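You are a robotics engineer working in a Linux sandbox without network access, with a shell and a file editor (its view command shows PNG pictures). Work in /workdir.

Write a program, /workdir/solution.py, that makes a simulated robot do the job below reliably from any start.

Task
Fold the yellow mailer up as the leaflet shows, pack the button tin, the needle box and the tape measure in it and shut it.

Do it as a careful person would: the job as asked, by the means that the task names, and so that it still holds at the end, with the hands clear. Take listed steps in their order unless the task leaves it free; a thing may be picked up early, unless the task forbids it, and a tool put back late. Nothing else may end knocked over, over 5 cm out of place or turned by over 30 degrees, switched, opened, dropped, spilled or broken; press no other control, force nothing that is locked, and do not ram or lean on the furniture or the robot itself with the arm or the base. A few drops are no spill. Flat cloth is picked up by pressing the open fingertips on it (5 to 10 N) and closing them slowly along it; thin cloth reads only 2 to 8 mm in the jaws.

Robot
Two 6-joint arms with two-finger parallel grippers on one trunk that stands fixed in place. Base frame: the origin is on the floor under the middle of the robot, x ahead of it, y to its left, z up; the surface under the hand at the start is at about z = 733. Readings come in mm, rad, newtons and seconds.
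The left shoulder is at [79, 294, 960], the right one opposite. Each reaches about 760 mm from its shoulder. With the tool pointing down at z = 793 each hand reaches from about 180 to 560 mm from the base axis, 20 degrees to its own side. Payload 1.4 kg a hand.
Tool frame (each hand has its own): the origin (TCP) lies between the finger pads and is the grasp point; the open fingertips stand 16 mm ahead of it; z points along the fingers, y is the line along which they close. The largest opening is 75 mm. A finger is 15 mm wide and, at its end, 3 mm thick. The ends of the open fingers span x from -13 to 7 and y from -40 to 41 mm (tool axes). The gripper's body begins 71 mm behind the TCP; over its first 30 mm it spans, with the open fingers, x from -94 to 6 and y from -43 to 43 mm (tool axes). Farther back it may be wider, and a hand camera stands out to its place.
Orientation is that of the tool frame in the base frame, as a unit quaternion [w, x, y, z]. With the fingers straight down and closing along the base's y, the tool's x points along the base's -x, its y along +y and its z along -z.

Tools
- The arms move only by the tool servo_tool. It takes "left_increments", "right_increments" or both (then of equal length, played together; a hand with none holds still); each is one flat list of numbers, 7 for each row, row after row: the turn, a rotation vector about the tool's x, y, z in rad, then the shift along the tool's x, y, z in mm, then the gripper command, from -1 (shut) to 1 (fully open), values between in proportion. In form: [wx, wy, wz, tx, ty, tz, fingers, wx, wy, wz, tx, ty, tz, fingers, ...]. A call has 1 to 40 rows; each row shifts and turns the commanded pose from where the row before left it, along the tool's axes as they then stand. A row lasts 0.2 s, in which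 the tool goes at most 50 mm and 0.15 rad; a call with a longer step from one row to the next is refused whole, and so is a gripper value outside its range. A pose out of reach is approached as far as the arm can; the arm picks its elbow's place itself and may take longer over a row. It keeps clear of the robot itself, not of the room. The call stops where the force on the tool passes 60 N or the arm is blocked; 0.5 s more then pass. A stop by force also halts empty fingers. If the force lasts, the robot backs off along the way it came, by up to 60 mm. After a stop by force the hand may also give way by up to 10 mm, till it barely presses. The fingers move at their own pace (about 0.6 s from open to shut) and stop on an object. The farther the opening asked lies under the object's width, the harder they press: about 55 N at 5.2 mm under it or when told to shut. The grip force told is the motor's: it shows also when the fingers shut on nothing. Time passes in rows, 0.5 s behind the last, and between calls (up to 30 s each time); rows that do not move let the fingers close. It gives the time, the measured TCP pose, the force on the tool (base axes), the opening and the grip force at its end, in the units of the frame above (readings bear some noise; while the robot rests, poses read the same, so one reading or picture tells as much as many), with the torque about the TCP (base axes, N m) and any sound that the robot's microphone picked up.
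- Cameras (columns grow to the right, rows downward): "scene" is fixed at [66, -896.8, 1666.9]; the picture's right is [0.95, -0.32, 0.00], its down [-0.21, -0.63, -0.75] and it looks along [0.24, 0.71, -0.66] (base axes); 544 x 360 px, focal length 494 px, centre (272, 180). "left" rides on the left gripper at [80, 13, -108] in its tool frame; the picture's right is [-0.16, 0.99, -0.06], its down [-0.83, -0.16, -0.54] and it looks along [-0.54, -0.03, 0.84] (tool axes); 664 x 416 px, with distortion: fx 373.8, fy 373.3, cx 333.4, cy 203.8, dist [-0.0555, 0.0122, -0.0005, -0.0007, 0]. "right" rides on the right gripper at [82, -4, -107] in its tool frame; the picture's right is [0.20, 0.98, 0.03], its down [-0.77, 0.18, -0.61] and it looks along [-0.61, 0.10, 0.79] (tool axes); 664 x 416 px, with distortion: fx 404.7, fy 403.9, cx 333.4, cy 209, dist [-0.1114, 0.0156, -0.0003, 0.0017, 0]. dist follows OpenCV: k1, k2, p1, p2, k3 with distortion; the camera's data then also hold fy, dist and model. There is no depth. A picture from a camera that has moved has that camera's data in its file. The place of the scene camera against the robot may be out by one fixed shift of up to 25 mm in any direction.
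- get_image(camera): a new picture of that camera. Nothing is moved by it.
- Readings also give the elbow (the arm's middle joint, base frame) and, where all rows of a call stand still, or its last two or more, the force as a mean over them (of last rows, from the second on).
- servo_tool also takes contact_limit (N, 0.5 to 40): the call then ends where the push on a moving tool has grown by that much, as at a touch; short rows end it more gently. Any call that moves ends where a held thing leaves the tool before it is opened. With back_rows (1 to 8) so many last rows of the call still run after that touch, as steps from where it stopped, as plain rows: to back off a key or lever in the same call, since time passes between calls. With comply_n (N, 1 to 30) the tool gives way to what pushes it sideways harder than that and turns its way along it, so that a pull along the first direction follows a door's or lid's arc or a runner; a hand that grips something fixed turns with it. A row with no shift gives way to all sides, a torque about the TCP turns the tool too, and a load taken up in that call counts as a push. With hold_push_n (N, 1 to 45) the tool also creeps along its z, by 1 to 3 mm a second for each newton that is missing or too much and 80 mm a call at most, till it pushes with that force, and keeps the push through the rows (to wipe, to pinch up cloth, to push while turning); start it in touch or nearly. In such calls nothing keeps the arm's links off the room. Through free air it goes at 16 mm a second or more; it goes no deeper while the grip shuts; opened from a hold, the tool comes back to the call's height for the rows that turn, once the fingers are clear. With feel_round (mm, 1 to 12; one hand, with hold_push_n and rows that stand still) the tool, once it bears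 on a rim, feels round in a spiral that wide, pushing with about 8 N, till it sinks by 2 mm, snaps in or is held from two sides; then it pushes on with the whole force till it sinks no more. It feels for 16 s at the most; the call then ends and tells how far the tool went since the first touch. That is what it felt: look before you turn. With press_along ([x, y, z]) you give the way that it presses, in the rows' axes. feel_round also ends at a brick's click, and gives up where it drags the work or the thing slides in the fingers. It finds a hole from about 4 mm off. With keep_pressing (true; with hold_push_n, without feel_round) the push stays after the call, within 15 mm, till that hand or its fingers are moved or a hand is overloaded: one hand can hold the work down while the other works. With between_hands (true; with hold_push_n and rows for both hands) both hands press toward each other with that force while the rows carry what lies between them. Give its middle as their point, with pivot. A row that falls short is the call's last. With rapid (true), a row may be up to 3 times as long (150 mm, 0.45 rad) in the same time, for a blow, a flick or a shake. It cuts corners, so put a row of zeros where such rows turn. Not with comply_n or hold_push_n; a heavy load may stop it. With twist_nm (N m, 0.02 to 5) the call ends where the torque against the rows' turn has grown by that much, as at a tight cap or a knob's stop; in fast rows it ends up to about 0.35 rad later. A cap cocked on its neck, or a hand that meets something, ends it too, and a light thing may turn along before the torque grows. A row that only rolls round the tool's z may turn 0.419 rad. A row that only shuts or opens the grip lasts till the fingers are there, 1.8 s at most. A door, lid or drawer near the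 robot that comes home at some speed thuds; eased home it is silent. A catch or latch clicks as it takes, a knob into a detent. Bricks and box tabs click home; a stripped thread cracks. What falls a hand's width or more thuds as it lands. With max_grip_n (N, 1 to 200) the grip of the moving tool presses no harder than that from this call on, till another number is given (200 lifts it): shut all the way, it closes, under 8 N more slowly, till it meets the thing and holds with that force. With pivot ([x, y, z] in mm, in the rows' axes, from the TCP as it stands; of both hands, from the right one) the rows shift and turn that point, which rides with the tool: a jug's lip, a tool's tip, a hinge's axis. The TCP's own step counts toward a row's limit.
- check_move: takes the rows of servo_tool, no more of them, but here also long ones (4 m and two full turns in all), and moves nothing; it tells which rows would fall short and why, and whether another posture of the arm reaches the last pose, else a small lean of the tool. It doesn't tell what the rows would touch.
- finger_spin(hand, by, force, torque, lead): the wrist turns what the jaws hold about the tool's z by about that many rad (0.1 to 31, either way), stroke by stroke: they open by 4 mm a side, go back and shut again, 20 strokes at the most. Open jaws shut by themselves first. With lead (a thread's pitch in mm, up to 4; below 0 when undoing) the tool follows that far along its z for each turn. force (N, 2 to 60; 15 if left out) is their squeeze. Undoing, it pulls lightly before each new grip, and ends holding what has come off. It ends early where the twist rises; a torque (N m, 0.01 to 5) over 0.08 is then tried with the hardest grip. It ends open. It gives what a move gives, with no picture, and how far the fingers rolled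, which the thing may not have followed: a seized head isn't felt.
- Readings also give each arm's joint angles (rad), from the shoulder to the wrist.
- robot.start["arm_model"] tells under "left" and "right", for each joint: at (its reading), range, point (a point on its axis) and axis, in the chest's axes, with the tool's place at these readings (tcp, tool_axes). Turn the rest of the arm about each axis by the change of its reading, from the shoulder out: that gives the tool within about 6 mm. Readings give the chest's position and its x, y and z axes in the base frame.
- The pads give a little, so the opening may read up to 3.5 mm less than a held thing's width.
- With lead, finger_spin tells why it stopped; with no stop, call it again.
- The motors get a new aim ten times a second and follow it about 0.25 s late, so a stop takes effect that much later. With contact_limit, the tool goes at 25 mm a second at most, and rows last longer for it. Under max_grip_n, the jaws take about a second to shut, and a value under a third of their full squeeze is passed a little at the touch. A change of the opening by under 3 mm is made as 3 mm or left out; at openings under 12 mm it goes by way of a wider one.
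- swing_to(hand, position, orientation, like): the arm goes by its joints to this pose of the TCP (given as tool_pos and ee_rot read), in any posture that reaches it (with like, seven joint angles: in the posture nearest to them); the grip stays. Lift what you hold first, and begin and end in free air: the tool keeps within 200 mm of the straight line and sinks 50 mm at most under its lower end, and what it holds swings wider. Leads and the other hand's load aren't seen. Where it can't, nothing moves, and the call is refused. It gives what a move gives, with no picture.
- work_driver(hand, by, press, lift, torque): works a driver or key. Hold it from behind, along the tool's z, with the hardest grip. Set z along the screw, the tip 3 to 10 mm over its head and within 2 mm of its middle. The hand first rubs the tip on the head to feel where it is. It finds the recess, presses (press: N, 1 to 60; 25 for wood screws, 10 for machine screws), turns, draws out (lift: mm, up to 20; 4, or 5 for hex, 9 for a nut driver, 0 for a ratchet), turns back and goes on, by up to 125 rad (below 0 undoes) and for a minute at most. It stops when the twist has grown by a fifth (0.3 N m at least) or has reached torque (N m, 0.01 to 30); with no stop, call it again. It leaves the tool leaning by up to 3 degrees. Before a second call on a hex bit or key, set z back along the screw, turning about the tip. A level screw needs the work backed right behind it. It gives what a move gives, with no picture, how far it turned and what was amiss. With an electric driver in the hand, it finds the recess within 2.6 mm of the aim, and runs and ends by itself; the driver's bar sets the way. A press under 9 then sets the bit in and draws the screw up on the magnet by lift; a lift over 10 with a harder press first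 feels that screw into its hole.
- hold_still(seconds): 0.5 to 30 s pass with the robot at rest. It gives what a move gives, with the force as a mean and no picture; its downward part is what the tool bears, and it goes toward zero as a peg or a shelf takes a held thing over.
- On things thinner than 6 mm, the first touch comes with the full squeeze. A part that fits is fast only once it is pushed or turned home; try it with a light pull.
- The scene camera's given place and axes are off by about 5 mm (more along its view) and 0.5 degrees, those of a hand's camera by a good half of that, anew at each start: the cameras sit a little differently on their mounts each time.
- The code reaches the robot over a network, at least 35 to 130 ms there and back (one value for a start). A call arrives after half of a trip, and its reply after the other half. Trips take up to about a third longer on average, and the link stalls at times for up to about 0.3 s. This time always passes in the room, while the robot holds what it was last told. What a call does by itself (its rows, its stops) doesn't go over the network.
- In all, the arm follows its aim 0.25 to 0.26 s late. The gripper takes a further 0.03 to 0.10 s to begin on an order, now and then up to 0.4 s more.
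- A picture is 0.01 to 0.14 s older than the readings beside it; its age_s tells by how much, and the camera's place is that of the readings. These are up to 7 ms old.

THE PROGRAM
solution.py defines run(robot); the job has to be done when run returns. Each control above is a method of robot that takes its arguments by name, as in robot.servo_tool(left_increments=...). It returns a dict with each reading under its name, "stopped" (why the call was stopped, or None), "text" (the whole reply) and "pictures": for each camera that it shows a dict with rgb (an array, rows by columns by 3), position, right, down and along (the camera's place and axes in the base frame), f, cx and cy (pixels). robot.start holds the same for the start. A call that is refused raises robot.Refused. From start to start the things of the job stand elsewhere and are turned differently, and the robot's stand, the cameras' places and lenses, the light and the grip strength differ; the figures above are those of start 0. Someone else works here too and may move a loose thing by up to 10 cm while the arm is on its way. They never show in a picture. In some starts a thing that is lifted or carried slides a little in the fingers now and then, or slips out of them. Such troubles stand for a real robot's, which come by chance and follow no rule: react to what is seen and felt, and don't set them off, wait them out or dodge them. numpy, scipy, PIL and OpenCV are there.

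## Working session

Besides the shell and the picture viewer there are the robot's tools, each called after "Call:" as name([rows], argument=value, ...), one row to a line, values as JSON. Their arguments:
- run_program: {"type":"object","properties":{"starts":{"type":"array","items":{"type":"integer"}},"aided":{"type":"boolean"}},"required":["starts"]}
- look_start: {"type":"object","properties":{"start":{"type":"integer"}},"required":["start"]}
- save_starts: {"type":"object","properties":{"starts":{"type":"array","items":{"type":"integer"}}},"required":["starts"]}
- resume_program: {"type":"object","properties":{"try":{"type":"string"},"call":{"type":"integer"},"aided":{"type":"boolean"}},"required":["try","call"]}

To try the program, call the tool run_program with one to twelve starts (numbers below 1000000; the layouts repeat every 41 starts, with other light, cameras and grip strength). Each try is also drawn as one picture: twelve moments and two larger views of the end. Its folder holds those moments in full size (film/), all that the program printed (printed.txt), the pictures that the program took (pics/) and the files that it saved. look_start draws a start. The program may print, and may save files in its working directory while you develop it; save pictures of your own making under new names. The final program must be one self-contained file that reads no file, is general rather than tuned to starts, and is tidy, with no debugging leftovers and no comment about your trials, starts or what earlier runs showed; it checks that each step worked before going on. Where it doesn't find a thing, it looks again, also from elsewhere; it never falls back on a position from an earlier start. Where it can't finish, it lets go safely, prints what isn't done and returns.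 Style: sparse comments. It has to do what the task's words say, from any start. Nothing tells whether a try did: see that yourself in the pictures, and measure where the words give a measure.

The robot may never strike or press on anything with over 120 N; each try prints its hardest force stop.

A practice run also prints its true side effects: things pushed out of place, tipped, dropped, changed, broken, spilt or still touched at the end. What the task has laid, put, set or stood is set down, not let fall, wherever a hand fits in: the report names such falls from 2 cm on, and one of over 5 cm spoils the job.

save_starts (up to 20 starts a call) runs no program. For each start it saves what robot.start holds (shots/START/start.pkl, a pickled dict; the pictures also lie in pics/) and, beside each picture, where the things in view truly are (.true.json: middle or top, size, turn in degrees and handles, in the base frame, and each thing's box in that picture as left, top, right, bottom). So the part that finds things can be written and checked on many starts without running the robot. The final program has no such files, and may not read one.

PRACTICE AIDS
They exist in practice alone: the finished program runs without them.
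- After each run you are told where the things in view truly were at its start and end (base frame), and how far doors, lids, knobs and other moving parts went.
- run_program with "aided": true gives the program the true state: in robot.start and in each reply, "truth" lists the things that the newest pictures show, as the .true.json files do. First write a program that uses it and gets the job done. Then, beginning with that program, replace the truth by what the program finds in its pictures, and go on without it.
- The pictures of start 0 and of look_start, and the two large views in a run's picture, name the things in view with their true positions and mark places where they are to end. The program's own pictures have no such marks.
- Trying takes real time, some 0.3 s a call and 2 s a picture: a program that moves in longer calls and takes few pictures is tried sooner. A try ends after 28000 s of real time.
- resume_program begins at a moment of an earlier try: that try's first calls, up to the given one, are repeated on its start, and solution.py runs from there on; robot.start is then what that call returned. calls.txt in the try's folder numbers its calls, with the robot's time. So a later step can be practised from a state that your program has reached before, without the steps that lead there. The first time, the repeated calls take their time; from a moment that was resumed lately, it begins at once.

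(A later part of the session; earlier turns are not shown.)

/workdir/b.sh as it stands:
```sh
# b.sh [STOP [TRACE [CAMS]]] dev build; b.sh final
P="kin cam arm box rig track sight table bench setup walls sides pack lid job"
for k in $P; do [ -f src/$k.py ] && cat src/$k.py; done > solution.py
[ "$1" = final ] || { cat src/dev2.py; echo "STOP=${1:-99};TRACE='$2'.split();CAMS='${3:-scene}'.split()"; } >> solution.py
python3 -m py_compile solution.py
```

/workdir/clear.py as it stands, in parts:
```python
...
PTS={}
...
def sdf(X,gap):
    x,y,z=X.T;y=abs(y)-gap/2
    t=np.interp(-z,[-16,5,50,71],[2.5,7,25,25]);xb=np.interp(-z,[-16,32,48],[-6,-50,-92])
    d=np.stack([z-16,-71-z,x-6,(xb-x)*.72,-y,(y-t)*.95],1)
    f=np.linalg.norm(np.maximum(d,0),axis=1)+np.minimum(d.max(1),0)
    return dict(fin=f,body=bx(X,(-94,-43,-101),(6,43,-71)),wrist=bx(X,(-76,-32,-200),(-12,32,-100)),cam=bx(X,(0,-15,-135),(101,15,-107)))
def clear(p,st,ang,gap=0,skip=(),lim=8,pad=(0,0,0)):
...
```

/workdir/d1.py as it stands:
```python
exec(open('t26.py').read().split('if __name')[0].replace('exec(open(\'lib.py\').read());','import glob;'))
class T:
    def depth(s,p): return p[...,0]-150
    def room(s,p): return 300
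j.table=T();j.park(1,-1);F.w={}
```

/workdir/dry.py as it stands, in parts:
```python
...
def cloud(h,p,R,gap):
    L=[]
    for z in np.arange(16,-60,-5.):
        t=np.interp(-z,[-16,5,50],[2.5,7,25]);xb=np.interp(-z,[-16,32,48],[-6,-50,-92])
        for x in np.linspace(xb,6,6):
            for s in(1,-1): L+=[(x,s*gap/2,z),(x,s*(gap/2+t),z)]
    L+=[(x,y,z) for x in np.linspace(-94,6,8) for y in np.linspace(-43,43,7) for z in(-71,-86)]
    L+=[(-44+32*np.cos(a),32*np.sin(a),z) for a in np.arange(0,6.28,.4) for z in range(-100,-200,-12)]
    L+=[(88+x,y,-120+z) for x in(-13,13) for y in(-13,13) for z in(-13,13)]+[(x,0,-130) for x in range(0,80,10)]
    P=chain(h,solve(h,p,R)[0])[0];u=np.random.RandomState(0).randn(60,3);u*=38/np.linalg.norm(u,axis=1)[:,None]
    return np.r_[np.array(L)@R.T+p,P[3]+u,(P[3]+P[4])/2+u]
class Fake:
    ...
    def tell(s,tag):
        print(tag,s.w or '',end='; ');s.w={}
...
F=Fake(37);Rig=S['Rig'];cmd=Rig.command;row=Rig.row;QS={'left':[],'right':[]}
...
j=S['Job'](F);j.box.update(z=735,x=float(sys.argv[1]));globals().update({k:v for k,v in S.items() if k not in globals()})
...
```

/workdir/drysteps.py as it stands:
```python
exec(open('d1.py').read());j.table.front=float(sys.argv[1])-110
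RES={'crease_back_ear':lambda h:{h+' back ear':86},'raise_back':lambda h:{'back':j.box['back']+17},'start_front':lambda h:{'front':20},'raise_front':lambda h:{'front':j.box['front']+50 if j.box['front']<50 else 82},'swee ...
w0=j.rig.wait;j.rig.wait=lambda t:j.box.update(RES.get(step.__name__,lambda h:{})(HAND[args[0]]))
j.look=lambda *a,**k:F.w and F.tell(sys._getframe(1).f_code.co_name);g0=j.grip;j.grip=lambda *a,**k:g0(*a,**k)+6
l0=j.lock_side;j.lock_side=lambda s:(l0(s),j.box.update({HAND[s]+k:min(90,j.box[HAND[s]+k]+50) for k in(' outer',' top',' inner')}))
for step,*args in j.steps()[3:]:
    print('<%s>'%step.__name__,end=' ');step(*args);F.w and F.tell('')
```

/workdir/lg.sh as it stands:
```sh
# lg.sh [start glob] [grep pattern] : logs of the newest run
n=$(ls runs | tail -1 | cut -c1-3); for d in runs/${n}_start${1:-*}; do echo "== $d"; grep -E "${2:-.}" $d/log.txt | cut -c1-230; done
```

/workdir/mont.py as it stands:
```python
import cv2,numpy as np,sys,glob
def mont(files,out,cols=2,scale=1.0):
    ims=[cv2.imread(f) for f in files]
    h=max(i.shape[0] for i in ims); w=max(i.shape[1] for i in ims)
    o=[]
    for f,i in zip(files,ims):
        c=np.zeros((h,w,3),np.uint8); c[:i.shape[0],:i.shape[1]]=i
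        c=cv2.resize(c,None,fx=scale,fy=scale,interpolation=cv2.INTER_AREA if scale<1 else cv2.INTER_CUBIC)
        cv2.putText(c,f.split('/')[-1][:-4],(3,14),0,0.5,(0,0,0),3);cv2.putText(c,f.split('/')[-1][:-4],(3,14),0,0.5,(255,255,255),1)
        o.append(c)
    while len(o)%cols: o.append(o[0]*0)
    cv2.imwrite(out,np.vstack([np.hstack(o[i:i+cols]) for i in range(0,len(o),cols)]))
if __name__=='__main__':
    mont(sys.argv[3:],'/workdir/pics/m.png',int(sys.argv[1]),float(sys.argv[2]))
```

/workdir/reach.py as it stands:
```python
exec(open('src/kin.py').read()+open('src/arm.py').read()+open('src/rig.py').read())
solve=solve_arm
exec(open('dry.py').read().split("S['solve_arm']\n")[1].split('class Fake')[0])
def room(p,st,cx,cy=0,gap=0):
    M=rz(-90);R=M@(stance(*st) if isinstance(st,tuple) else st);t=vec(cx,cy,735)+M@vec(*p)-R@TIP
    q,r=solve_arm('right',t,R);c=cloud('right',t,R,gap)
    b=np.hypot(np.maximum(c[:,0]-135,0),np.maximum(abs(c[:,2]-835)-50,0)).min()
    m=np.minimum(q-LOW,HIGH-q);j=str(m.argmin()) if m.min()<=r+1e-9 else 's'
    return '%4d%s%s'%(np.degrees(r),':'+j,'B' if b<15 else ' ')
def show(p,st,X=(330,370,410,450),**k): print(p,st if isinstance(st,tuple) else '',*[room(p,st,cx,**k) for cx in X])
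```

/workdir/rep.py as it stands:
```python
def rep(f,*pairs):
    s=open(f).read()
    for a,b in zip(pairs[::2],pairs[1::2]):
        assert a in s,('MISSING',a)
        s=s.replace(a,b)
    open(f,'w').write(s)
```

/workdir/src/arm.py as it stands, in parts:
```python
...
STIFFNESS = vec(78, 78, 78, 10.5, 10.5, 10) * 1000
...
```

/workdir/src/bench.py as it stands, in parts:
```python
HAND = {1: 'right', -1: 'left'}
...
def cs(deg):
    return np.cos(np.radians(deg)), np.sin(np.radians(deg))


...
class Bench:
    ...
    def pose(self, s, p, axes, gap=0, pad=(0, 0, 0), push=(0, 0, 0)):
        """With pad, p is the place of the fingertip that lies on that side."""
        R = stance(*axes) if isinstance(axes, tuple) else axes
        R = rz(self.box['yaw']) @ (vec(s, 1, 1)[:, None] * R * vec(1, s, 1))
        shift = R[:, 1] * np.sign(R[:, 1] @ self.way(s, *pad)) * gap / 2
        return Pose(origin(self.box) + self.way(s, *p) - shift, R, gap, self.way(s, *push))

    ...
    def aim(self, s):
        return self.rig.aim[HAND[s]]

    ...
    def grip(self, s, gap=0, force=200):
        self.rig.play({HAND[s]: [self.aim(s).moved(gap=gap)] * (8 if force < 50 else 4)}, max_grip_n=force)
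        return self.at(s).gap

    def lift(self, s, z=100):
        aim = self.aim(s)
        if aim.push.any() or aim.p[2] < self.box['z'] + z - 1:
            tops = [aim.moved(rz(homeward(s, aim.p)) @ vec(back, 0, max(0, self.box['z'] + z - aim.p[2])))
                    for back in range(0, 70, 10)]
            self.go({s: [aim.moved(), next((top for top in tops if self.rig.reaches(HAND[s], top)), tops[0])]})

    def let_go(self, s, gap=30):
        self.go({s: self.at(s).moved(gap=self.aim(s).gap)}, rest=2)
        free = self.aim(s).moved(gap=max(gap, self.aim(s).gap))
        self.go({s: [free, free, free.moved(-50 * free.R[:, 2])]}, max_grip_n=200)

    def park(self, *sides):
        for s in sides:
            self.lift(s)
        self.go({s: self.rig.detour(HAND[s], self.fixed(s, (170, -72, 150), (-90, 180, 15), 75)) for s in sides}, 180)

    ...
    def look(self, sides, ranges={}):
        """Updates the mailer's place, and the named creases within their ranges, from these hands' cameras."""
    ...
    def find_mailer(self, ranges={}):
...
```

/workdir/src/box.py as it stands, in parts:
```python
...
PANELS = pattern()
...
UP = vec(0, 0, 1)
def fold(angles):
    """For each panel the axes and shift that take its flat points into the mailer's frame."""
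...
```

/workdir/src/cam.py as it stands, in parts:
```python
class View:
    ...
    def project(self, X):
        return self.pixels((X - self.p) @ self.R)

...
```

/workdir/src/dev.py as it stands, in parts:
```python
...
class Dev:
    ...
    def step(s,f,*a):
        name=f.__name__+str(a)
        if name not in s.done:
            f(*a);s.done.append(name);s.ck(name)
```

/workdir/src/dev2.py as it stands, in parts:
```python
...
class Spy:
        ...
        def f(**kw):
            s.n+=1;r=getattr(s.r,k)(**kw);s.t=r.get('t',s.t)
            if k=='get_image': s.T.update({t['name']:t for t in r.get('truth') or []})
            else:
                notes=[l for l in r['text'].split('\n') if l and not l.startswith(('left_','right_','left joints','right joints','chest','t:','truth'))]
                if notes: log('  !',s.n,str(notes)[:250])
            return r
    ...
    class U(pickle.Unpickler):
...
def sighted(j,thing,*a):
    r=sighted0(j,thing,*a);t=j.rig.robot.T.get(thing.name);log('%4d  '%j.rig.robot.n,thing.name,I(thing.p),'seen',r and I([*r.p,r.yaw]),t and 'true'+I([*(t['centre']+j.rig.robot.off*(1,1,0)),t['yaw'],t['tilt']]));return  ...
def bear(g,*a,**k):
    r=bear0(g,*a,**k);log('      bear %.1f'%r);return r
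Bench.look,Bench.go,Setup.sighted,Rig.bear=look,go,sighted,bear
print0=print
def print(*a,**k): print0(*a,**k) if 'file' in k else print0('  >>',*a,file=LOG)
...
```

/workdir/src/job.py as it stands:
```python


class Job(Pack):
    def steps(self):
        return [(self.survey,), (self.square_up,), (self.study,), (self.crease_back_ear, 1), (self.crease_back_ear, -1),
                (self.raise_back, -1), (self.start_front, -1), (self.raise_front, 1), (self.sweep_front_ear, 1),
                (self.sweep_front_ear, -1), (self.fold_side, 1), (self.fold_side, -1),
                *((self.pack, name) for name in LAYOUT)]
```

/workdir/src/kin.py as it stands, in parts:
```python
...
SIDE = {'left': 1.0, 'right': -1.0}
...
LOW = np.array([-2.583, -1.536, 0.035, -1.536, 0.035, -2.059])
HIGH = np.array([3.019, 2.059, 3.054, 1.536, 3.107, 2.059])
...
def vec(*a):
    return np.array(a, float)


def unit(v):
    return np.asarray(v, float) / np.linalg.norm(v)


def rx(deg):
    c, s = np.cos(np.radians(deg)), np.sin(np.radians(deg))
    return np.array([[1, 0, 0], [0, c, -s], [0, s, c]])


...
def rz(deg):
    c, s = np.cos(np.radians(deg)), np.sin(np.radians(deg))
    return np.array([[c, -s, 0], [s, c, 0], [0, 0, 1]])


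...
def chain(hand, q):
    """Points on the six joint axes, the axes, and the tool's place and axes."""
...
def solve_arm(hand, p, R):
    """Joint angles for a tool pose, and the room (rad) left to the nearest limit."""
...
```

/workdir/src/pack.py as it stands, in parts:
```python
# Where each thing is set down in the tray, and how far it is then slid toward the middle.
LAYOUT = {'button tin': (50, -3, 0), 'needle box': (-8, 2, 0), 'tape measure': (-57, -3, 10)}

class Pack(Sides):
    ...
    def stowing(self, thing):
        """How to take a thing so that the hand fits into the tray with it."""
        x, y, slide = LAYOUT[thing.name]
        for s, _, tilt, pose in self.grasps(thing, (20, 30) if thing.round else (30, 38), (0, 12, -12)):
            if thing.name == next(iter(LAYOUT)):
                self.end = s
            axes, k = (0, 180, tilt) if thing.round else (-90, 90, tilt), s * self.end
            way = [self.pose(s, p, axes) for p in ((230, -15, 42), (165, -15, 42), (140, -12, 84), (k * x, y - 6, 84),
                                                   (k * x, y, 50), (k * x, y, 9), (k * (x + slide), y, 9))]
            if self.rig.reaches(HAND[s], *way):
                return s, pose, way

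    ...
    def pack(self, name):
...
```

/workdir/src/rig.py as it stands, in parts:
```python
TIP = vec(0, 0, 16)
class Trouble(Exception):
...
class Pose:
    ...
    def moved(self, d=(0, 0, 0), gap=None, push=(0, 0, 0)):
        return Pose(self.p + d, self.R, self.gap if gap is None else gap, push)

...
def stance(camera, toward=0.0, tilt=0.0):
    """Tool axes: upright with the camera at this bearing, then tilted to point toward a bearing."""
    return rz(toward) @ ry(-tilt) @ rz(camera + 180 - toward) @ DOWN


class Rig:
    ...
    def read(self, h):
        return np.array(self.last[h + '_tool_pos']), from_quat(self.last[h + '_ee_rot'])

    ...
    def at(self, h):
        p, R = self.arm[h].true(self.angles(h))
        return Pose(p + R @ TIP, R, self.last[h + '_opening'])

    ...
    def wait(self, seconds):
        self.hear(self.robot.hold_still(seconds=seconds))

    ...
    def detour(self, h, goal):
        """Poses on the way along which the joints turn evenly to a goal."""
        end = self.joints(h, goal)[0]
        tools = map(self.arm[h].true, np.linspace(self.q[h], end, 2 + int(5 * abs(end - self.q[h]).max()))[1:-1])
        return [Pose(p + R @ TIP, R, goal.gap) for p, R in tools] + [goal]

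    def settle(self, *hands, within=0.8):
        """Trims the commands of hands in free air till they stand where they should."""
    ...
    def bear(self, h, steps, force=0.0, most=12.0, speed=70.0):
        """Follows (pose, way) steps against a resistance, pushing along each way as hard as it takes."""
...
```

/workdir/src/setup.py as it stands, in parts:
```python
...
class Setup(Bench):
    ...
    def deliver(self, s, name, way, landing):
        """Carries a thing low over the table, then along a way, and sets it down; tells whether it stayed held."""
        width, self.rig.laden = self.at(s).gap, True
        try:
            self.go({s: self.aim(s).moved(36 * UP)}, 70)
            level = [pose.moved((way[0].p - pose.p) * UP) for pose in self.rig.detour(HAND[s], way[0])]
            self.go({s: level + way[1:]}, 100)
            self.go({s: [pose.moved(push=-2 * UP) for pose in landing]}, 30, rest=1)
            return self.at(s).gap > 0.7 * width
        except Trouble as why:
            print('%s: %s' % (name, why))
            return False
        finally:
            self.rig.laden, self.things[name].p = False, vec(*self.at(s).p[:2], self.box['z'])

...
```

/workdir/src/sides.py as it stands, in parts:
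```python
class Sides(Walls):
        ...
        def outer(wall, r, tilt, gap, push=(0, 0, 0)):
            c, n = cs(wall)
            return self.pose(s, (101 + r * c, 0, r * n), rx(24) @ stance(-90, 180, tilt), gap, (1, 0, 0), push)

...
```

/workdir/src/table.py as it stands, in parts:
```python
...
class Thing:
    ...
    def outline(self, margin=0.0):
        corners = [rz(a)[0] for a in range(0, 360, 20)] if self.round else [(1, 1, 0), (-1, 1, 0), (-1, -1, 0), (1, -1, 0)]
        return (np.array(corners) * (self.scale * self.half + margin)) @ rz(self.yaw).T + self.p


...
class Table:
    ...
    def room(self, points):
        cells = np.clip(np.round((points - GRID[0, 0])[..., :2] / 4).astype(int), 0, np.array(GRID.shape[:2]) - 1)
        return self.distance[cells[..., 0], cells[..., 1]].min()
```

View /workdir/pics/m.png

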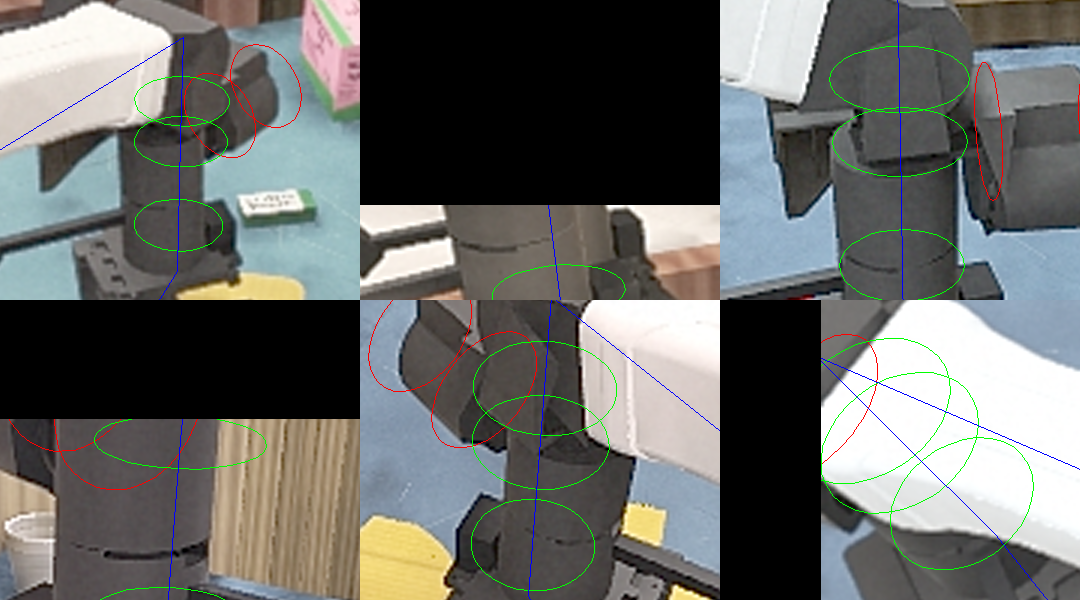

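```bash
cd /workdir
cat >> clear.py <<'E'
def motor_sdf(h,q,X):
    P,A,p,R=chain(h,q);z=A[4]*SIDE[h];d=(X-P[4])@z;r=np.linalg.norm(X-P[4]-np.outer(d,z),axis=1)
    e=np.c_[r-31,d-86,-45-d];return np.minimum(np.linalg.norm(np.maximum(e,0),axis=1)+np.minimum(e.max(1),0),np.linalg.norm(X-P[3],axis=1)-42)
def cardpts(ang,only=None): return np.concatenate([PTS[k]@A.T+b for k,(A,b) in fold(ang).items() if only is None or k in only])
def motor(p,st,X,cx=405,cy=0):
    M=rz(-90);R=M@(stance(*st) if isinstance(st,tuple) else st);o=vec(cx,cy,735)
    return motor_sdf('right',solve_arm('right',o+M@vec(*p)-R@TIP,R)[0],X@M.T+o).min()-1.5
def hand(p,st,X,gap):
    R=stance(*st) if isinstance(st,tuple) else st;return min(d.min() for d in sdf((X-vec(*p)+R@TIP)@R,gap).values())-1.5
TRAY={'front':90,'back':90,**{h+k:90 for h in('left','right') for k in(' outer',' top',' inner',' back ear',' front ear')}}
E
python3 - <<'E'
exec(open('clear.py').read())
X=cardpts(TRAY,[k for k in PANELS if k!='base' and 'ear' not in k])
for x in (50,57,-50,-57):
  for t in (20,25,30,35,40):
    o=[]
    for c in range(-70,11,10):
        b=max((min(hand((x,y,9),(c,c+180,t),X,59),motor((x,y,9),(c,c+180,t),X)-4),y) for y in range(-24,9,3))
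        o.append('%d:%3.0f@%-3d'%(c,*b))
    print(x,t,*o)
for t in (30,38): print([(round(hand((x,2,9),(-90,90,t),X,42)),round(motor((x,2,9),(-90,90,t),X))) for x in(-8,8)])
E
```

```text
50 20 -70:-10@-21 -60: -9@-24 -50: -8@-21 -40: -7@-15 -30: -8@-15 -20: -9@-15 -10: -9@-24 0: -8@-24 10:-11@-24
50 25 -70:-10@0   -60:-10@-3  -50:-10@-24 -40: -9@-9  -30: -7@-9  -20: -8@-12 -10: -9@-24 0: -8@-24 10:-14@-24
50 30 -70:-10@6   -60:-10@-18 -50:-10@-21 -40:-11@3   -30:-10@-24 -20: -7@-9  -10: -8@-24 0: -9@-24 10:-16@-24
50 35 -70:-10@-6  -60:-11@-9  -50:-11@6   -40:-11@-24 -30:-11@-6  -20:-10@3   -10: -8@-9  0: -7@-24 10:-15@-24
50 40 -70:-11@-21 -60:-11@-3  -50:-11@6   -40:-11@-21 -30:-11@-18 -20:-11@0   -10:-11@3   0: -7@-24 10:-11@-24
57 20 -70:-10@-12 -60:-10@-21 -50:-10@-12 -40:-10@-12 -30: -8@-15 -20: -9@-24 -10: -9@-24 0: -9@-24 10:-11@-24
57 25 -70:-10@-3  -60:-10@-21 -50:-10@-9  -40:-10@-6  -30:-10@-24 -20: -8@-12 -10: -8@-24 0: -9@-24 10:-14@-24
57 30 -70:-10@-18 -60:-10@-15 -50:-10@-3  -40:-10@-24 -30:-10@-21 -20:-11@-6  -10: -8@-24 0: -8@-24 10:-16@-24
57 35 -70:-10@6   -60:-10@3   -50:-10@3   -40:-10@-6  -30:-10@6   -20:-11@6   -10:-11@-3  0: -7@-24 10:-12@-24
57 40 -70:-10@-9  -60: -9@-24 -50:-10@-24 -40:-10@6   -30:-10@-21 -20:-11@-21 -10:-11@3   0:-12@3   10:-11@-21
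-50 20 -70: -7@-12 -60: -7@-18 -50: -6@-15 -40: -7@-15 -30: -7@-12 -20: -7@-12 -10: -7@-15 0: -7@-24 10: -9@-21
-50 25 -70: -5@-9  -60: -5@-15 -50: -5@-12 -40: -7@-12 -30: -6@-9  -20: -5@-9  -10: -8@-12 0: -7@-24 10:-10@-24
-50 30 -70: -4@0   -60: -3@-6  -50: -5@-6  -40: -6@-6  -30: -6@-6  -20: -5@-3  -10: -8@-12 0: -7@-24 10:-12@-24
-50 35 -70: -2@6   -60: -2@0   -50: -5@0   -40: -6@0   -30: -5@0   -20: -5@0   -10: -7@-9  0: -7@-24 10:-14@-24
-50 40 -70: -1@6   -60: -3@6   -50: -4@6   -40: -6@6   -30: -6@3   -20: -8@-24 -10:-12@-21 0:-10@-21 10:-16@-24
-57 20 -70:-10@-12 -60: -9@-24 -50: -9@-15 -40: -8@-12 -30: -7@-12 -20: -6@-12 -10: -7@-15 0: -7@-24 10: -9@-21
-57 25 -70: -9@-3  -60: -9@-21 -50: -8@-12 -40: -7@-9  -30: -6@-9  -20: -6@-9  -10: -7@-12 0: -7@-24 10:-10@-24
-57 30 -70: -9@-6  -60: -8@-3  -50: -7@-3  -40: -6@-6  -30: -6@-6  -20: -5@-3  -10: -7@-9  0: -7@-24 10:-11@-24
-57 35 -70: -8@6   -60: -7@-3  -50: -4@0   -40: -5@0   -30: -6@0   -20: -5@0   -10: -7@-6  0: -7@-24 10:-13@-24
-57 40 -70: -7@-3  -60: -5@3   -50: -5@6   -40: -6@6   -30: -6@3   -20: -8@-24 -10:-14@-6  0:-14@-12 10:-16@-24
[(7, 30), (7, 29)]
[(12, 58), (12, 57)]
```

```bash
cd /workdir && python3 - <<'E'
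exec(open('clear.py').read())
X=cardpts(TRAY,[k for k in PANELS if k!='base' and 'ear' not in k])
for x in (50,57,-50,-57):
  for t in (20,30):
    o=[]
    for lean in (8,11,14,17):
      for c in (0,):
        R=rx(lean)@stance(c,c+180,t)
        b=max((hand((x,y,9+lean*.45),R,X,59),motor((x,y,9+lean*.45),R,X),y) for y in range(-4,25,1))
        o.append('L%d:%3.0f m%3.0f@%-3d'%(lean,*b)+room((x,b[2],14),R,420))
    print(x,t,*o)
E
```

```text
50 20 L8:  5 m -6@6    62:5  L11:  5 m -2@10   62:5  L14:  5 m  4@14   62:5  L17:  5 m 10@18   61:5 
50 30 L8:  2 m -8@7    60:5  L11:  2 m -4@11   59:5  L14:  0 m  6@10   59:5  L17: -1 m 14@12   57:2 
57 20 L8:  5 m -7@6    61:5  L11:  5 m -2@10   61:5  L14:  5 m  3@14   61:5  L17:  5 m 10@18   61:5 
57 30 L8: -3 m -2@-1   59:5  L11: -4 m  5@1    59:5  L14: -5 m 14@3    57:2  L17: -6 m 21@6    55:2 
-50 20 L8:  5 m -2@6    49:s  L11:  5 m  4@10   53:s  L14:  5 m 10@14   56:s  L17:  5 m 17@18   60:s 
-50 30 L8:  4 m -3@7    65:s  L11:  4 m  2@11   69:s  L14:  4 m  9@14   69:5  L17:  4 m 16@17   69:5 
-57 20 L8:  5 m -1@6    46:s  L11:  5 m  6@10   50:s  L14:  5 m 12@14   54:s  L17:  5 m 18@18   57:s 
-57 30 L8:  4 m -3@7    63:s  L11:  4 m  2@11   66:s  L14:  4 m  9@14   70:5  L17:  4 m 17@17   69:5 
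```

```bash
cd /workdir && python3 - <<'E'
from rep import rep
rep('src/dev2.py',"t['yaw'],t['tilt']]));return r","""t['yaw'],t['tilt']]))
    v=a[0][0];im=v.rgb[:,:,::-1].copy();U=lambda X:np.round(v.project(np.array(X))[0]).astype('i4');o=(r or thing).outline();P=j.rig.at(v.hand)
    for z in(0,thing.height): cv2.polylines(im,[U(o+z*UP)],True,(0,255,0) if r else (0,0,255))
    for y in(-.5,.5): cv2.polylines(im,[U([P.p+P.R@(x,y*P.gap,z) for x,z in((6,-30),(6,0),(-6,0),(-31,-30))])],False,(0,255,255))
    cv2.imwrite('s%04d.png'%j.rig.robot.n,im);return r""")
rep('src/pack.py',"(50, -3, 0)","(50, 19, 0)","(-57, -3, 10)","(-57, 19, 10)",
"(20, 30) if thing.round else (30, 38)","(20, 30, 10) if thing.round else (30, 38, 20)",
"""            axes, k = (0, 180, tilt) if thing.round else (-90, 90, tilt), s * self.end
            way = [self.pose(s, p, axes) for p in ((230, -15, 42), (165, -15, 42), (140, -12, 84), (k * x, y - 6, 84),
                                                   (k * x, y, 50), (k * x, y, 9), (k * (x + slide), y, 9))]
""","""            # The hand leans away from the upright lid, which would catch the wrist.
            axes, z = (rx(18) @ stance(0, 180, 20), 17) if thing.round else (stance(-90, 90, max(tilt, 30)), 9)
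            k = s * self.end
            way = [self.pose(s, p, axes) for p in ((230, -15, 48), (165, -15, 48), (140, -12, 90), (k * x, y - 18, 90),
                                                   (k * x, y - 7, 45), (k * x, y, z), (k * (x + slide), y, z))]
""")
E
sh b.sh 99 "deliver pack" "left right"
```

```text
(no output)
```

Call:
resume_program(try="078_start7", call=624, aided=true)

```text
start 7: the program ran to its end; ended at 1096 s after 110 calls; force stops 0; side effects: none; picture: runs/080_start7/film.png
truly, at the start (base frame, mm): yellow mailer middle [553.0, -67.0, 728.0], turned 76.0 degrees; button tin middle [671.0, -401.0, 738.0], turned -22.0 degrees; yellow mailer inside top [549.0, -66.0, 729.0], turned 76.0 degrees; needle box middle [584.0, 292.0, 736.0], turned -95.0 degrees; tape measure middle [413.0, 263.0, 736.0], turned -35.0 degrees; yellow mailer right lid wing middle [411.0, 79.0, 728.0], turned to 0.0 degrees (shut 90.0, open 0.0); yellow mailer tuck flap middle [308.0, -5.0, 728.0], turned to -0.0 degrees (shut 90.0, open 0.0); yellow mailer lid middle [386.0, -25.0, 728.0], turned to -0.0 degrees (shut 90.0, open 0.0); yellow mailer right back ear middle [500.0, 71.0, 728.0], turned to 0.0 degrees (shut 90.0, open 0.0); yellow mailer back wall middle [469.0, -46.0, 728.0], turned to -0.0 degrees (shut 90.0, open 0.0); yellow mailer left lid wing middle [359.0, -128.0, 728.0], turned to 0.0 degrees (shut 90.0, open 0.0); yellow mailer right wall top middle [591.0, 85.0, 728.0], turned to 0.0 degrees (shut 90.0, open 0.0); yellow mailer right outer wall middle [584.0, 55.0, 728.0], turned to -0.0 degrees (shut 90.0, open 0.0); yellow mailer right inner wall middle [599.0, 115.0, 728.0], turned to 0.0 degrees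 (shut 90.0, open 0.0); yellow mailer left inner wall middle [507.0, -248.0, 728.0], turned to 0.0 degrees (shut 90.0, open 0.0); yellow mailer left back ear middle [441.0, -163.0, 728.0], turned to 0.0 degrees (shut 90.0, open 0.0)
truly, at the end (base frame, mm): yellow mailer middle [412.0, -6.0, 728.0], turned -89.0 degrees; button tin middle [441.0, -49.0, 741.0], turned 95.0 degrees; yellow mailer inside top [416.0, -6.0, 729.0], turned -89.0 degrees; needle box middle [411.0, 5.0, 739.0], turned 1.0 degrees; tape measure middle [430.0, 48.0, 739.0], turned -115.0 degrees; yellow mailer left wall top middle [409.0, 89.0, 783.0], turned to 94.0 degrees (shut 90.0, open 0.0); yellow mailer lid middle [472.0, -5.0, 840.0], turned to -1.2 degrees (shut 90.0, open 0.0); yellow mailer left lid wing middle [470.0, 102.0, 842.0], turned to 0.0 degrees (shut 90.0, open 0.0); yellow mailer left inner wall middle [410.0, 85.0, 755.0], turned to 85.3 degrees (shut 90.0, open 0.0); yellow mailer left front ear middle [376.0, 88.0, 754.0], turned to 89.5 degrees (shut 90.0, open 0.0); yellow mailer left outer wall middle [409.0, 92.0, 756.0], turned to 89.5 degrees (shut 90.0, open 0.0); yellow mailer front wall middle [352.0, -8.0, 755.0], turned to 89.5 degrees (shut 90.0, open 0.0); yellow mailer tuck flap middle [475.0, -5.0, 922.0], turned to 0.0 degrees (shut 90.0, open 0.0); yellow mailer back wall middle [471.0, -5.0, 756.0], turned to 89.7 degrees (shut 90.0, open 0.0); yellow mailer right wall top middle [414.0, -102.0, 783.0], turned to 92.3 degrees (shut 90.0, open 0.0); yellow mailer right inner wall middle [414.0, -98.0, 756.0], turned to 87.0 degrees (shut 90.0, open 0.0)
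truly, parts that move: yellow mailer right lid wing turns from 90 (shut) to 0 (open) degrees: 0 at the start, -0.3 to 0 on the way, -0.3 at the end; yellow mailer tuck flap turns from 90 (shut) to 0 (open) degrees: -0 at the start, -0 to -0 on the way, 0 at the end; yellow mailer lid turns from 90 (shut) to 0 (open) degrees: -0 at the start, -1.5 to -0 on the way, -1.2 at the end; yellow mailer right back ear turns from 90 (shut) to 0 (open) degrees: 0 at the start, 0 to 89.5 on the way, 89.5 at the end; yellow mailer back wall turns from 90 (shut) to 0 (open) degrees: -0 at the start, -0 to 89.7 on the way, 89.7 at the end; yellow mailer left lid wing turns from 90 (shut) to 0 (open) degrees: 0 at the start, 0 to 0 on the way, 0 at the end; yellow mailer right wall top turns from 90 (shut) to 0 (open) degrees: 0 at the start, 0 to 92.3 on the way, 92.3 at the end; yellow mailer right outer wall turns from 90 (shut) to 0 (open) degrees: -0 at the start, -0 to 89.5 on the way, 89.5 at the end
```

```bash
cd /workdir && sh lg.sh; python3 mont.py 3 .7 runs/080_start7/s0*.png $(ls runs/080_start7/pics/*.png | tail -1)
```

```text
== runs/080_start7
resumed /workdir/ck2/7_393.5_74.4_835.8_384.6_-100.0_812.0_961.6.pkl [ 393.4   74.4  835.8  384.6 -100.   812.2  961.6]
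 630  966s find_mailer 804 0.77: Lo=90 Lt=95 Li=86 box(405,-3,-88) err(3,0,0) r e(-1,2,3) P(0,0,0) g75
 634   button tin (664,-392,720) seen (669,-394,724,8) true(662,-398,738,-22,0)
 638   button tin (669,-394,724) seen (664,-393,727,9) true(662,-398,738,-22,0)
 647  988s   deliver+4: box(405,-3,-88) err(3,0,0) r e(0,-2,-4) P(0,0,0) g49 l e(0,-7,0) P(0,0,0) g75
 650  995s   deliver+6: box(405,-3,-88) err(3,0,0) r e(2,-6,-7) P(0,0,0) g49 l e(0,-7,0) P(0,0,0) g75
 653  998s   deliver+7: box(405,-3,-88) err(3,0,0) r e(-6,5,7) P(0,0,-2) g49 l e(0,-7,0) P(0,0,0) g75
 657 1001s   pack+9: box(405,-3,-88) err(3,0,0) r e(0,5,1) P(0,0,0) g56 l e(0,-7,0) P(0,0,0) g75
 662 1006s pack: box(405,-3,-88) err(3,0,0) l e(0,-7,0) P(0,0,0) g75
CK 12 pack button tin call 662
 666 1011s find_mailer 827 0.78: box(405,-4,-88) err(2,-1,0)
 670   needle box (405,381,720) seen (404,382,724,9) true(410,383,736,9,0)
 674   needle box (404,382,724) seen (399,383,725,9) true(410,383,736,9,0)
 683 1032s   deliver+4: box(405,-4,-88) err(2,-1,0)
 686 1038s   deliver+6: box(405,-4,-88) err(2,-1,0) l e(-2,-3,-3) P(0,0,0) g34
 689 1041s   deliver+7: box(405,-4,-88) err(2,-1,0) l e(-5,-9,0) P(0,0,-2) g34
 693 1044s   pack+9: box(405,-4,-88) err(2,-1,0)
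 698 1051s pack: box(405,-4,-88) err(2,-1,0)
CK 13 pack needle box call 698
 702 1056s find_mailer 814 0.77: box(405,-2,-88) err(2,1,0)
 706   tape measure (408,484,720) seen (406,485,724,15) true(415,486,736,-1,0)
 710   tape measure (406,485,724) seen (404,485,724,25) true(415,486,736,-1,0)
 719 1077s   deliver+4: box(405,-2,-88) err(2,1,0)
 722 1085s   deliver+6: box(405,-2,-88) err(2,1,0) l e(-3,-5,-2) P(0,0,0) g50
 725 1087s   deliver+7: box(405,-2,-88) err(2,1,0) l e(-5,-4,-1) P(0,0,-2) g50
 729 1091s   pack+9: box(405,-2,-88) err(2,1,0)
 734 1096s pack: box(405,-2,-88) err(2,1,0)
CK 14 pack tape measure call 734
real 134s
```

View /workdir/pics/m.png

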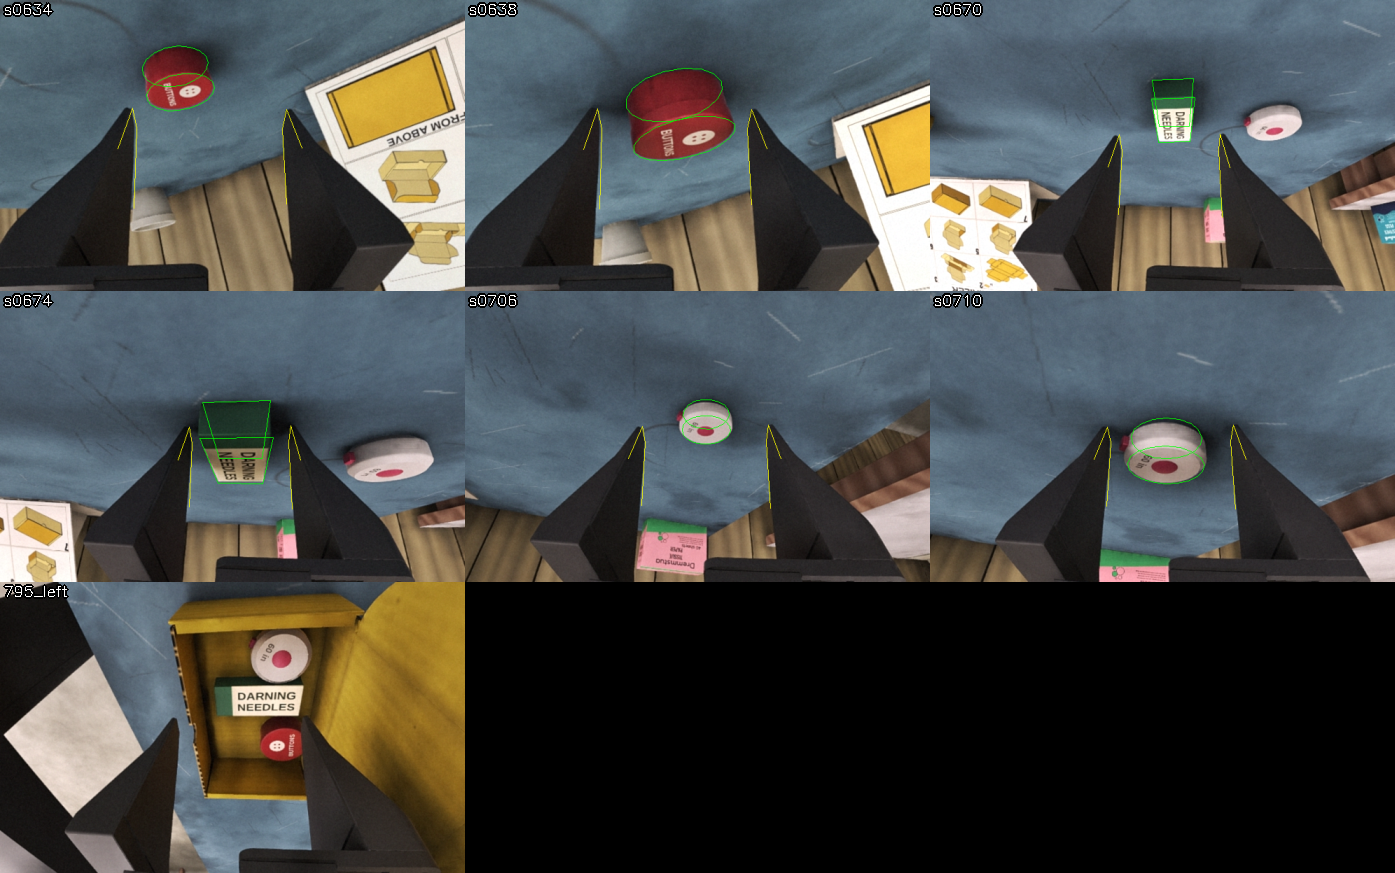

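```bash
cd /workdir
cat > src/lid.py <<'E'


def spot(panel, p, lid=0, tuck=0, wing=0):
    R, t = fold({'back': 90, 'lid': lid, 'tuck': tuck, 'right wing': wing})[panel]
    return R @ p + t, R


class Lid(Pack):
    """Folds the lid's wings and tuck in, and shuts it. The tuck's spring against the front wall keeps it shut."""

    def tuck_grip(self, s, lid=0, tuck=0, force=0, gap=0, out=0):
        p, _ = spot('tuck', vec(58 + 0.77 * out, 248 + 0.64 * out, 0), lid, tuck)
        return self.pose(s, p, rx(lid + tuck) @ stance(0, 180, 50), gap, push=-force * rx(lid / 2) @ UP)

    def take_tuck(self, s):
        angles = self.box['lid'], self.box['tuck']
        self.go({s: [self.tuck_grip(s, *angles, gap=40, out=out) for out in (70, 0)]})
        if not 0.8 < self.grip(s) < 7:
            raise Trouble('the tuck is not in the fingers')
        self.go({s: self.tuck_grip(s, 0, 0, 7)}, 50)
        self.box.update(lid=0, tuck=0)

    def fold_wing(self, s):
        def pinch(a, gap=0, out=0):
            p, _ = spot('right wing', vec(113 + out, 192 + 0.8 * out, 0), wing=a)
            return self.pose(s, p, (-a, 180 - a, 52), gap)

        def astride(x, gap, force=0, z=122):
            return self.pose(s, (x, 65, z), (0, 180, 55), gap, (0, 1, 0), (-force, 0, 0))

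        def braced(force):
            return self.aim(-s).moved(push=self.way(s, force, 0, -7))

        wing, squeeze = HAND[s] + ' wing', 27
        self.find_mailer({wing: (0, 120), 'lid': (-15, 30)})
        self.take_tuck(-s)
        for _ in range(4):
            start = self.box[wing]
            if start < 50:
                self.go({s: [pinch(start, 40, 55), pinch(start, 40)]})
                if 0.8 < self.grip(s) < 7:
                    self.go({s: [pinch(a) for a in np.linspace(start, 115, 8)]})
                    self.rig.wait(3)
                    self.go({s: [pinch(a) for a in (100, 85, 70)]})
                    start = 65
                self.let_go(s)
            if start >= 50:
                self.go({s: [astride(150, 40, z=166), astride(118, 39)]})
                self.go({s: [astride(104, 38, 1), astride(92, 37, 3), astride(55, 35, 3), astride(45, squeeze, 1)],
                         -s: [braced(force) for force in (1, 3, 3, 1)]}, 40)
                self.rig.wait(5)
                self.go({s: [astride(48, 48), astride(55, 70), astride(120, 70), astride(150, 70, z=166)],
                         -s: braced(0)}, 70)
            self.park(s)
            self.look([s], {wing: (0, 120)})
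            if self.box[wing] > 81:
                return self.let_go(-s)
            if self.box[wing] > 68:
                squeeze = max(14, squeeze - (88 - self.box[wing]))
        raise Trouble('the %s does not stay in' % wing)

    def on_tuck(self, s, lid, tuck, off=0, moment=0):
        """A fingertip on the tuck's face that turns the lid with this moment, and the way that bends the tuck alone."""
        p, R = spot('tuck', vec(12, 260, -1.5), lid, tuck)
        S = stance(-10, np.interp(lid + tuck, (90, 150), (160, 120)), 45)
        tip = p - R[:, 2] * (off + abs(R[:, 2] @ S) @ (6, 2.5, 0))
        return (self.pose(s, tip, S, push=R[:, 1] * moment / 114.7 / cs(tuck)[1]),
                self.way(s, *unit(vec(12, 59, 56.5) - p)))

    def lower_lid(self, s):
        """Creases the tuck and hands the lid over to the other hand's fingertip."""
        pinched = self.box['lid'] < 22
        if pinched:
            self.take_tuck(s)
            self.go({s: [self.tuck_grip(s, a / 20, a, 7) for a in np.linspace(10, 76, 6)]}, 60)
            self.rig.wait(5)
            self.go({s: [self.tuck_grip(s, a, 78 - a, 7 - a / 10) for a in (10, 20, 30)]}, 50)
            self.box.update(lid=30, tuck=48)
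        lid, tuck = self.box['lid'], self.box['tuck']
        self.go({-s: [*self.rig.detour(HAND[-s], self.on_tuck(-s, lid, tuck, 50)[0].moved(self.way(-s, 100, 0, 0))),
                      *(self.on_tuck(-s, lid, tuck, off)[0] for off in (50, 10))]})
        self.go({-s: self.on_tuck(-s, lid, tuck)[0].moved(push=-2 * UP)}, 30)
        if pinched:
            self.go({s: self.aim(s).moved()})
            self.grip(s, 30)
            self.go({s: self.aim(s).moved(self.way(s, 90, 0, 0))})
        steps = [self.on_tuck(-s, a, max(tuck + 10, 60), moment=165 + a) for a in np.linspace(lid + 3, 53, 4)]
        self.go({-s: [pose.moved(push=pose.push + 3 * way) for pose, way in steps]}, 50)
        self.box.update(lid=53, tuck=max(tuck + 10, 60))

    def tuck_in(self, s):
        def heel(lid, off=0, push=(0, 0, 0)):
            return self.pose(s, spot('lid', vec(15, 131, -5 - off), lid)[0], (-20, 180, 42), push=push)

        self.go({s: [heel(53, 30).moved(self.way(s, 130, 0, 30)), heel(53, 30), heel(53, 6)]})
        self.rig.settle(HAND[s])
        self.go({s: heel(53, 0, (0, -3, -8))}, 30)
        force = self.rig.bear(HAND[-s], [self.on_tuck(-s, 53, a, moment=80)
                                         for a in np.linspace(self.box['tuck'], 112, 7)], 3, 8, 40)
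        self.go({s: self.aim(s)})
        self.rig.bear(HAND[-s], [self.on_tuck(-s, a, 112, moment=120) for a in (59, 65, 71, 76)], force, 8, 40)
        self.go({s: heel(80, 0, (0, -3, -22))}, 30, rest=2)
        self.go({-s: [self.at(-s).moved(gap=0), self.at(-s).moved(self.way(-s, 0, -20, 15), 0)]}, 40)

    def press_lid(self, s):
        def top(y, z, force=0):
            return self.pose(s, (12, y, z), (-30, 150, 30), push=(0, 0, -force))

        self.go({s: [top(-85, 115), top(-45, 115)]})
        self.go({s: [top(-45, 80, 2), top(-45, 62, 4), top(-45, 60, 12)]}, 40, rest=3)
        self.lift(-s)
        self.go({s: [top(-45, 62), top(-45, 110)]}, 60)

    def shut(self, s):
        flaps = {'lid': (-10, 96), 'tuck': (0, 110)}
        self.find_mailer(flaps)
        self.lower_lid(s)
        self.tuck_in(s)
        self.press_lid(-s)
        self.box.update(lid=90, tuck=90)
        self.find_mailer(flaps)
E
python3 - <<'E'
from rep import rep
rep('src/job.py','class Job(Pack)','class Job(Lid)',"for name in LAYOUT)]","for name in LAYOUT), (self.fold_wing, 1), (self.fold_wing, -1), (self.shut, 1)]")
rep('src/setup.py',"""            self.go({s: level + way[1:]}, 100)
""","""            self.go({s: level + way[1:]}, 100)
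            self.rig.settle(HAND[s], within=1.5)
""")
rep('dry.py',"    return np.r_[np.array(L)@R.T+p,P[3]+u,(P[3]+P[4])/2+u]","    z=chain(h,solve(h,p,R)[0])[1][4]*(1 if h=='left' else -1);v=u-np.outer(u@z,z);v*=31/np.linalg.norm(v,axis=1)[:,None]\n    return np.r_[np.array(L)@R.T+p,P[3]+u,(P[3]+P[4])/2+u,P[4]+86*z+v[:30],P[4]+60*z+v[30:],[P[4]+86*z]]")
E
sh b.sh && cat > d5.py <<'E'
exec(open('d1.py').read());j.table.front=float(sys.argv[1])-110
j.box.update({'front':90,'back':90,**{h+k:90 for h in('left','right') for k in(' outer',' top',' inner',' back ear',' front ear')}})
j.rig.wait=lambda t:t==5 and step.__name__=='fold_wing' and j.box.update({HAND[args[0]]+' wing':88})
j.look=lambda *a,**k:0;g0=j.grip;j.grip=lambda *a,**k:g0(*a,**k)+3
go0=j.rig.go
def go(*a,**k):
    go0(*a,**k);f=sys._getframe(2)
    if F.w: F.tell('%s+%d'%(f.f_code.co_name,f.f_lineno-f.f_code.co_firstlineno))
j.rig.go=go
for step,*args in j.steps()[15:]:
    print('\n<%s>'%step.__name__,end=' ');step(*args)
E
python3 dry.py 405; for x in 385 405 430; do python3 dry.py $x "$(cat d5.py)"; done
```

```text
<crease_back_ear> <crease_back_ear> <raise_back> <start_front> <raise_front> <sweep_front_ear> <sweep_front_ear> <fold_side> <fold_side> <pack> 
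<fold_wing> fold_wing+19 {'cc': 32}; 
<fold_wing> fold_wing+19 {'cc': 32}; 
<shut> 
<fold_wing> fold_wing+19 {'cc': 32}; 
<fold_wing> fold_wing+19 {'cc': 32}; 
<shut> 
<fold_wing> fold_wing+19 {'cc': 34}; 
<fold_wing> fold_wing+19 {'cc': 34}; 
<shut> Traceback (most recent call last):
  File "/workdir/dry.py", line 51, in <module>
    exec(sys.argv[2] if len(sys.argv)>2 else open('drysteps.py').read());F.tell('end');print()
    ~~~~^^^^^^^^^^^^^^^^^^^^^^^^^^^^^^^^^^^^^^^^^^^^^^^^^^^^^^^^^^^^^^^^
  File "<string>", line 7, in <module>
  File "<string>", line 1541, in pack
  File "<string>", line 1192, in pick
KeyError: 'button tin'
Traceback (most recent call last):
  File "/workdir/dry.py", line 51, in <module>
    exec(sys.argv[2] if len(sys.argv)>2 else open('drysteps.py').read());F.tell('end');print()
    ~~~~^^^^^^^^^^^^^^^^^^^^^^^^^^^^^^^^^^^^^^^^^^^^^^^^^^^^^^^^^^^^^^^^
  File "<string>", line 11, in <module>
  File "<string>", line 1666, in shut
  File "<string>", line 1624, in lower_lid
  File "<string>", line 905, in go
  File "<string>", line 7, in go
  File "<string>", line 404, in go
  File "<string>", line 378, in play
  File "/workdir/dry.py", line 45, in command
    o=cmd(g,h,pose);QS[h].append((o.p,o.R,g.q[h]));return o
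  File "<string>", line 327, in command
Trouble: the right hand cannot reach [417. -58. 909.]
Traceback (most recent call last):
  File "/workdir/dry.py", line 51, in <module>
    exec(sys.argv[2] if len(sys.argv)>2 else open('drysteps.py').read());F.tell('end');print()
    ~~~~^^^^^^^^^^^^^^^^^^^^^^^^^^^^^^^^^^^^^^^^^^^^^^^^^^^^^^^^^^^^^^^^
  File "<string>", line 11, in <module>
  File "<string>", line 1666, in shut
  File "<string>", line 1626, in lower_lid
  File "<string>", line 905, in go
  File "<string>", line 7, in go
  File "<string>", line 404, in go
  File "<string>", line 378, in play
  File "/workdir/dry.py", line 45, in command
    o=cmd(g,h,pose);QS[h].append((o.p,o.R,g.q[h]));return o
  File "<string>", line 327, in command
Trouble: the right hand cannot reach [406. -58. 903.]
Traceback (most recent call last):
  File "/workdir/dry.py", line 51, in <module>
    exec(sys.argv[2] if len(sys.argv)>2 else open('drysteps.py').read());F.tell('end');print()
    ~~~~^^^^^^^^^^^^^^^^^^^^^^^^^^^^^^^^^^^^^^^^^^^^^^^^^^^^^^^^^^^^^^^^
  File "<string>", line 11, in <module>
  File "<string>", line 1666, in shut
  File "<string>", line 1626, in lower_lid
  File "<string>", line 905, in go
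  File "<string>", line 7, in go
  File "<string>", line 404, in go
  File "<string>", line 378, in play
  File "/workdir/dry.py", line 45, in command
    o=cmd(g,h,pose);QS[h].append((o.p,o.R,g.q[h]));return o
  File "<string>", line 327, in command
Trouble: the right hand cannot reach [422. -58. 899.]
```

```bash
cd /workdir && sed -i 's/j.steps()\[3:\]/j.steps()[3:12]/' drysteps.py && cat >> clear.py <<'E'
def loaded(p,R,F,cx,cy=0,yaw=0):
    M=rz(-90+yaw);R=M@R;t=vec(cx,cy,735)+M@vec(*p)-R@TIP
    q,r=solve_arm('right',t,R);P,A,p_,R_=chain('right',q);w=np.cross(A,p_+R_@TIP-P)@(M@vec(*F))/STIFFNESS
    m=np.minimum(np.minimum(q,q+w)-LOW,HIGH-np.maximum(q,q+w));return '%3d:%d'%(np.degrees(min(m.min(),r)),m.argmin())
def spot(panel,p,lid=0,tuck=0,wing=0):
    R,t=fold({'back':90,'lid':lid,'tuck':tuck,'right wing':wing})[panel];return R@p+t,R
E
python3 - <<'E'
exec(open('clear.py').read())
for tilt in (30,40,50,60,70):
  for lid,tuck in ((0,0),(0,65),(4,76),(30,40),(30,48)):
    p=spot('tuck',vec(58,248,0),lid,tuck)[0];R=rx(lid+tuck)@stance(0,180,tilt)
    print(tilt,lid,tuck,*[loaded(p,R,-5*rx(lid/2)@UP,cx) for cx in (385,405,430,450)],'|',*[loaded(p,R,-5*rx(lid/2)@UP,405,0,y) for y in (-4,4)])
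E
```

```text
30 0 0  26:3  23:3  18:3   8:3 |  27:3  19:3
30 0 65  24:2  28:2  32:2  36:2 |  28:2  28:2
30 4 76   5:3   7:3  10:3  12:3 |   8:3   7:3
30 30 40  13:2  15:2  19:2  23:2 |  17:2  14:2
30 30 48   0:3   2:3   5:3   7:3 |   4:3   1:3
40 0 0  34:3  31:3  27:3  19:3 |  36:3  26:3
40 0 65  21:2  25:2  30:2  34:2 |  24:2  26:2
40 4 76   0:3   3:3   6:3   9:3 |   3:3   4:3
40 30 40   8:2  12:2  16:2  20:2 |  12:2  12:2
40 30 48  -6:3  -3:3   0:3   2:3 |  -3:3  -4:3
50 0 0  41:4  40:3  35:3  30:3 |  42:4  33:3
50 0 65  20:2  24:2  29:2  34:2 |  22:2  26:2
50 4 76  -1:3   1:3   5:3   8:3 |   0:3   2:3
50 30 40   7:2  10:3  13:3  16:3 |   9:3  11:2
50 30 48 -12:3  -8:3  -3:3   0:3 |  -9:3  -6:3
60 0 0  31:4  31:4  30:4  30:4 |  32:4  29:4
60 0 65  21:2  25:2  31:3  33:3 |  23:2  28:2
60 4 76  -2:3   0:3   4:3   8:3 |  -1:3   3:3
60 30 40   2:3   5:3   9:3  13:3 |   3:3   9:3
60 30 48 -15:3 -10:3  -5:3  -1:3 | -12:3  -7:3
70 0 0  21:4  21:4  20:4  20:4 |  23:4  19:4
70 0 65  21:3  24:3  28:3  30:3 |  20:3  28:4
70 4 76  -2:3   1:3   5:3   9:3 |  -1:3   4:3
70 30 40  -1:3   2:3   7:3  11:3 |   0:3   7:3
70 30 48 -14:3  -9:3  -4:3   0:3 | -13:3  -5:3
```

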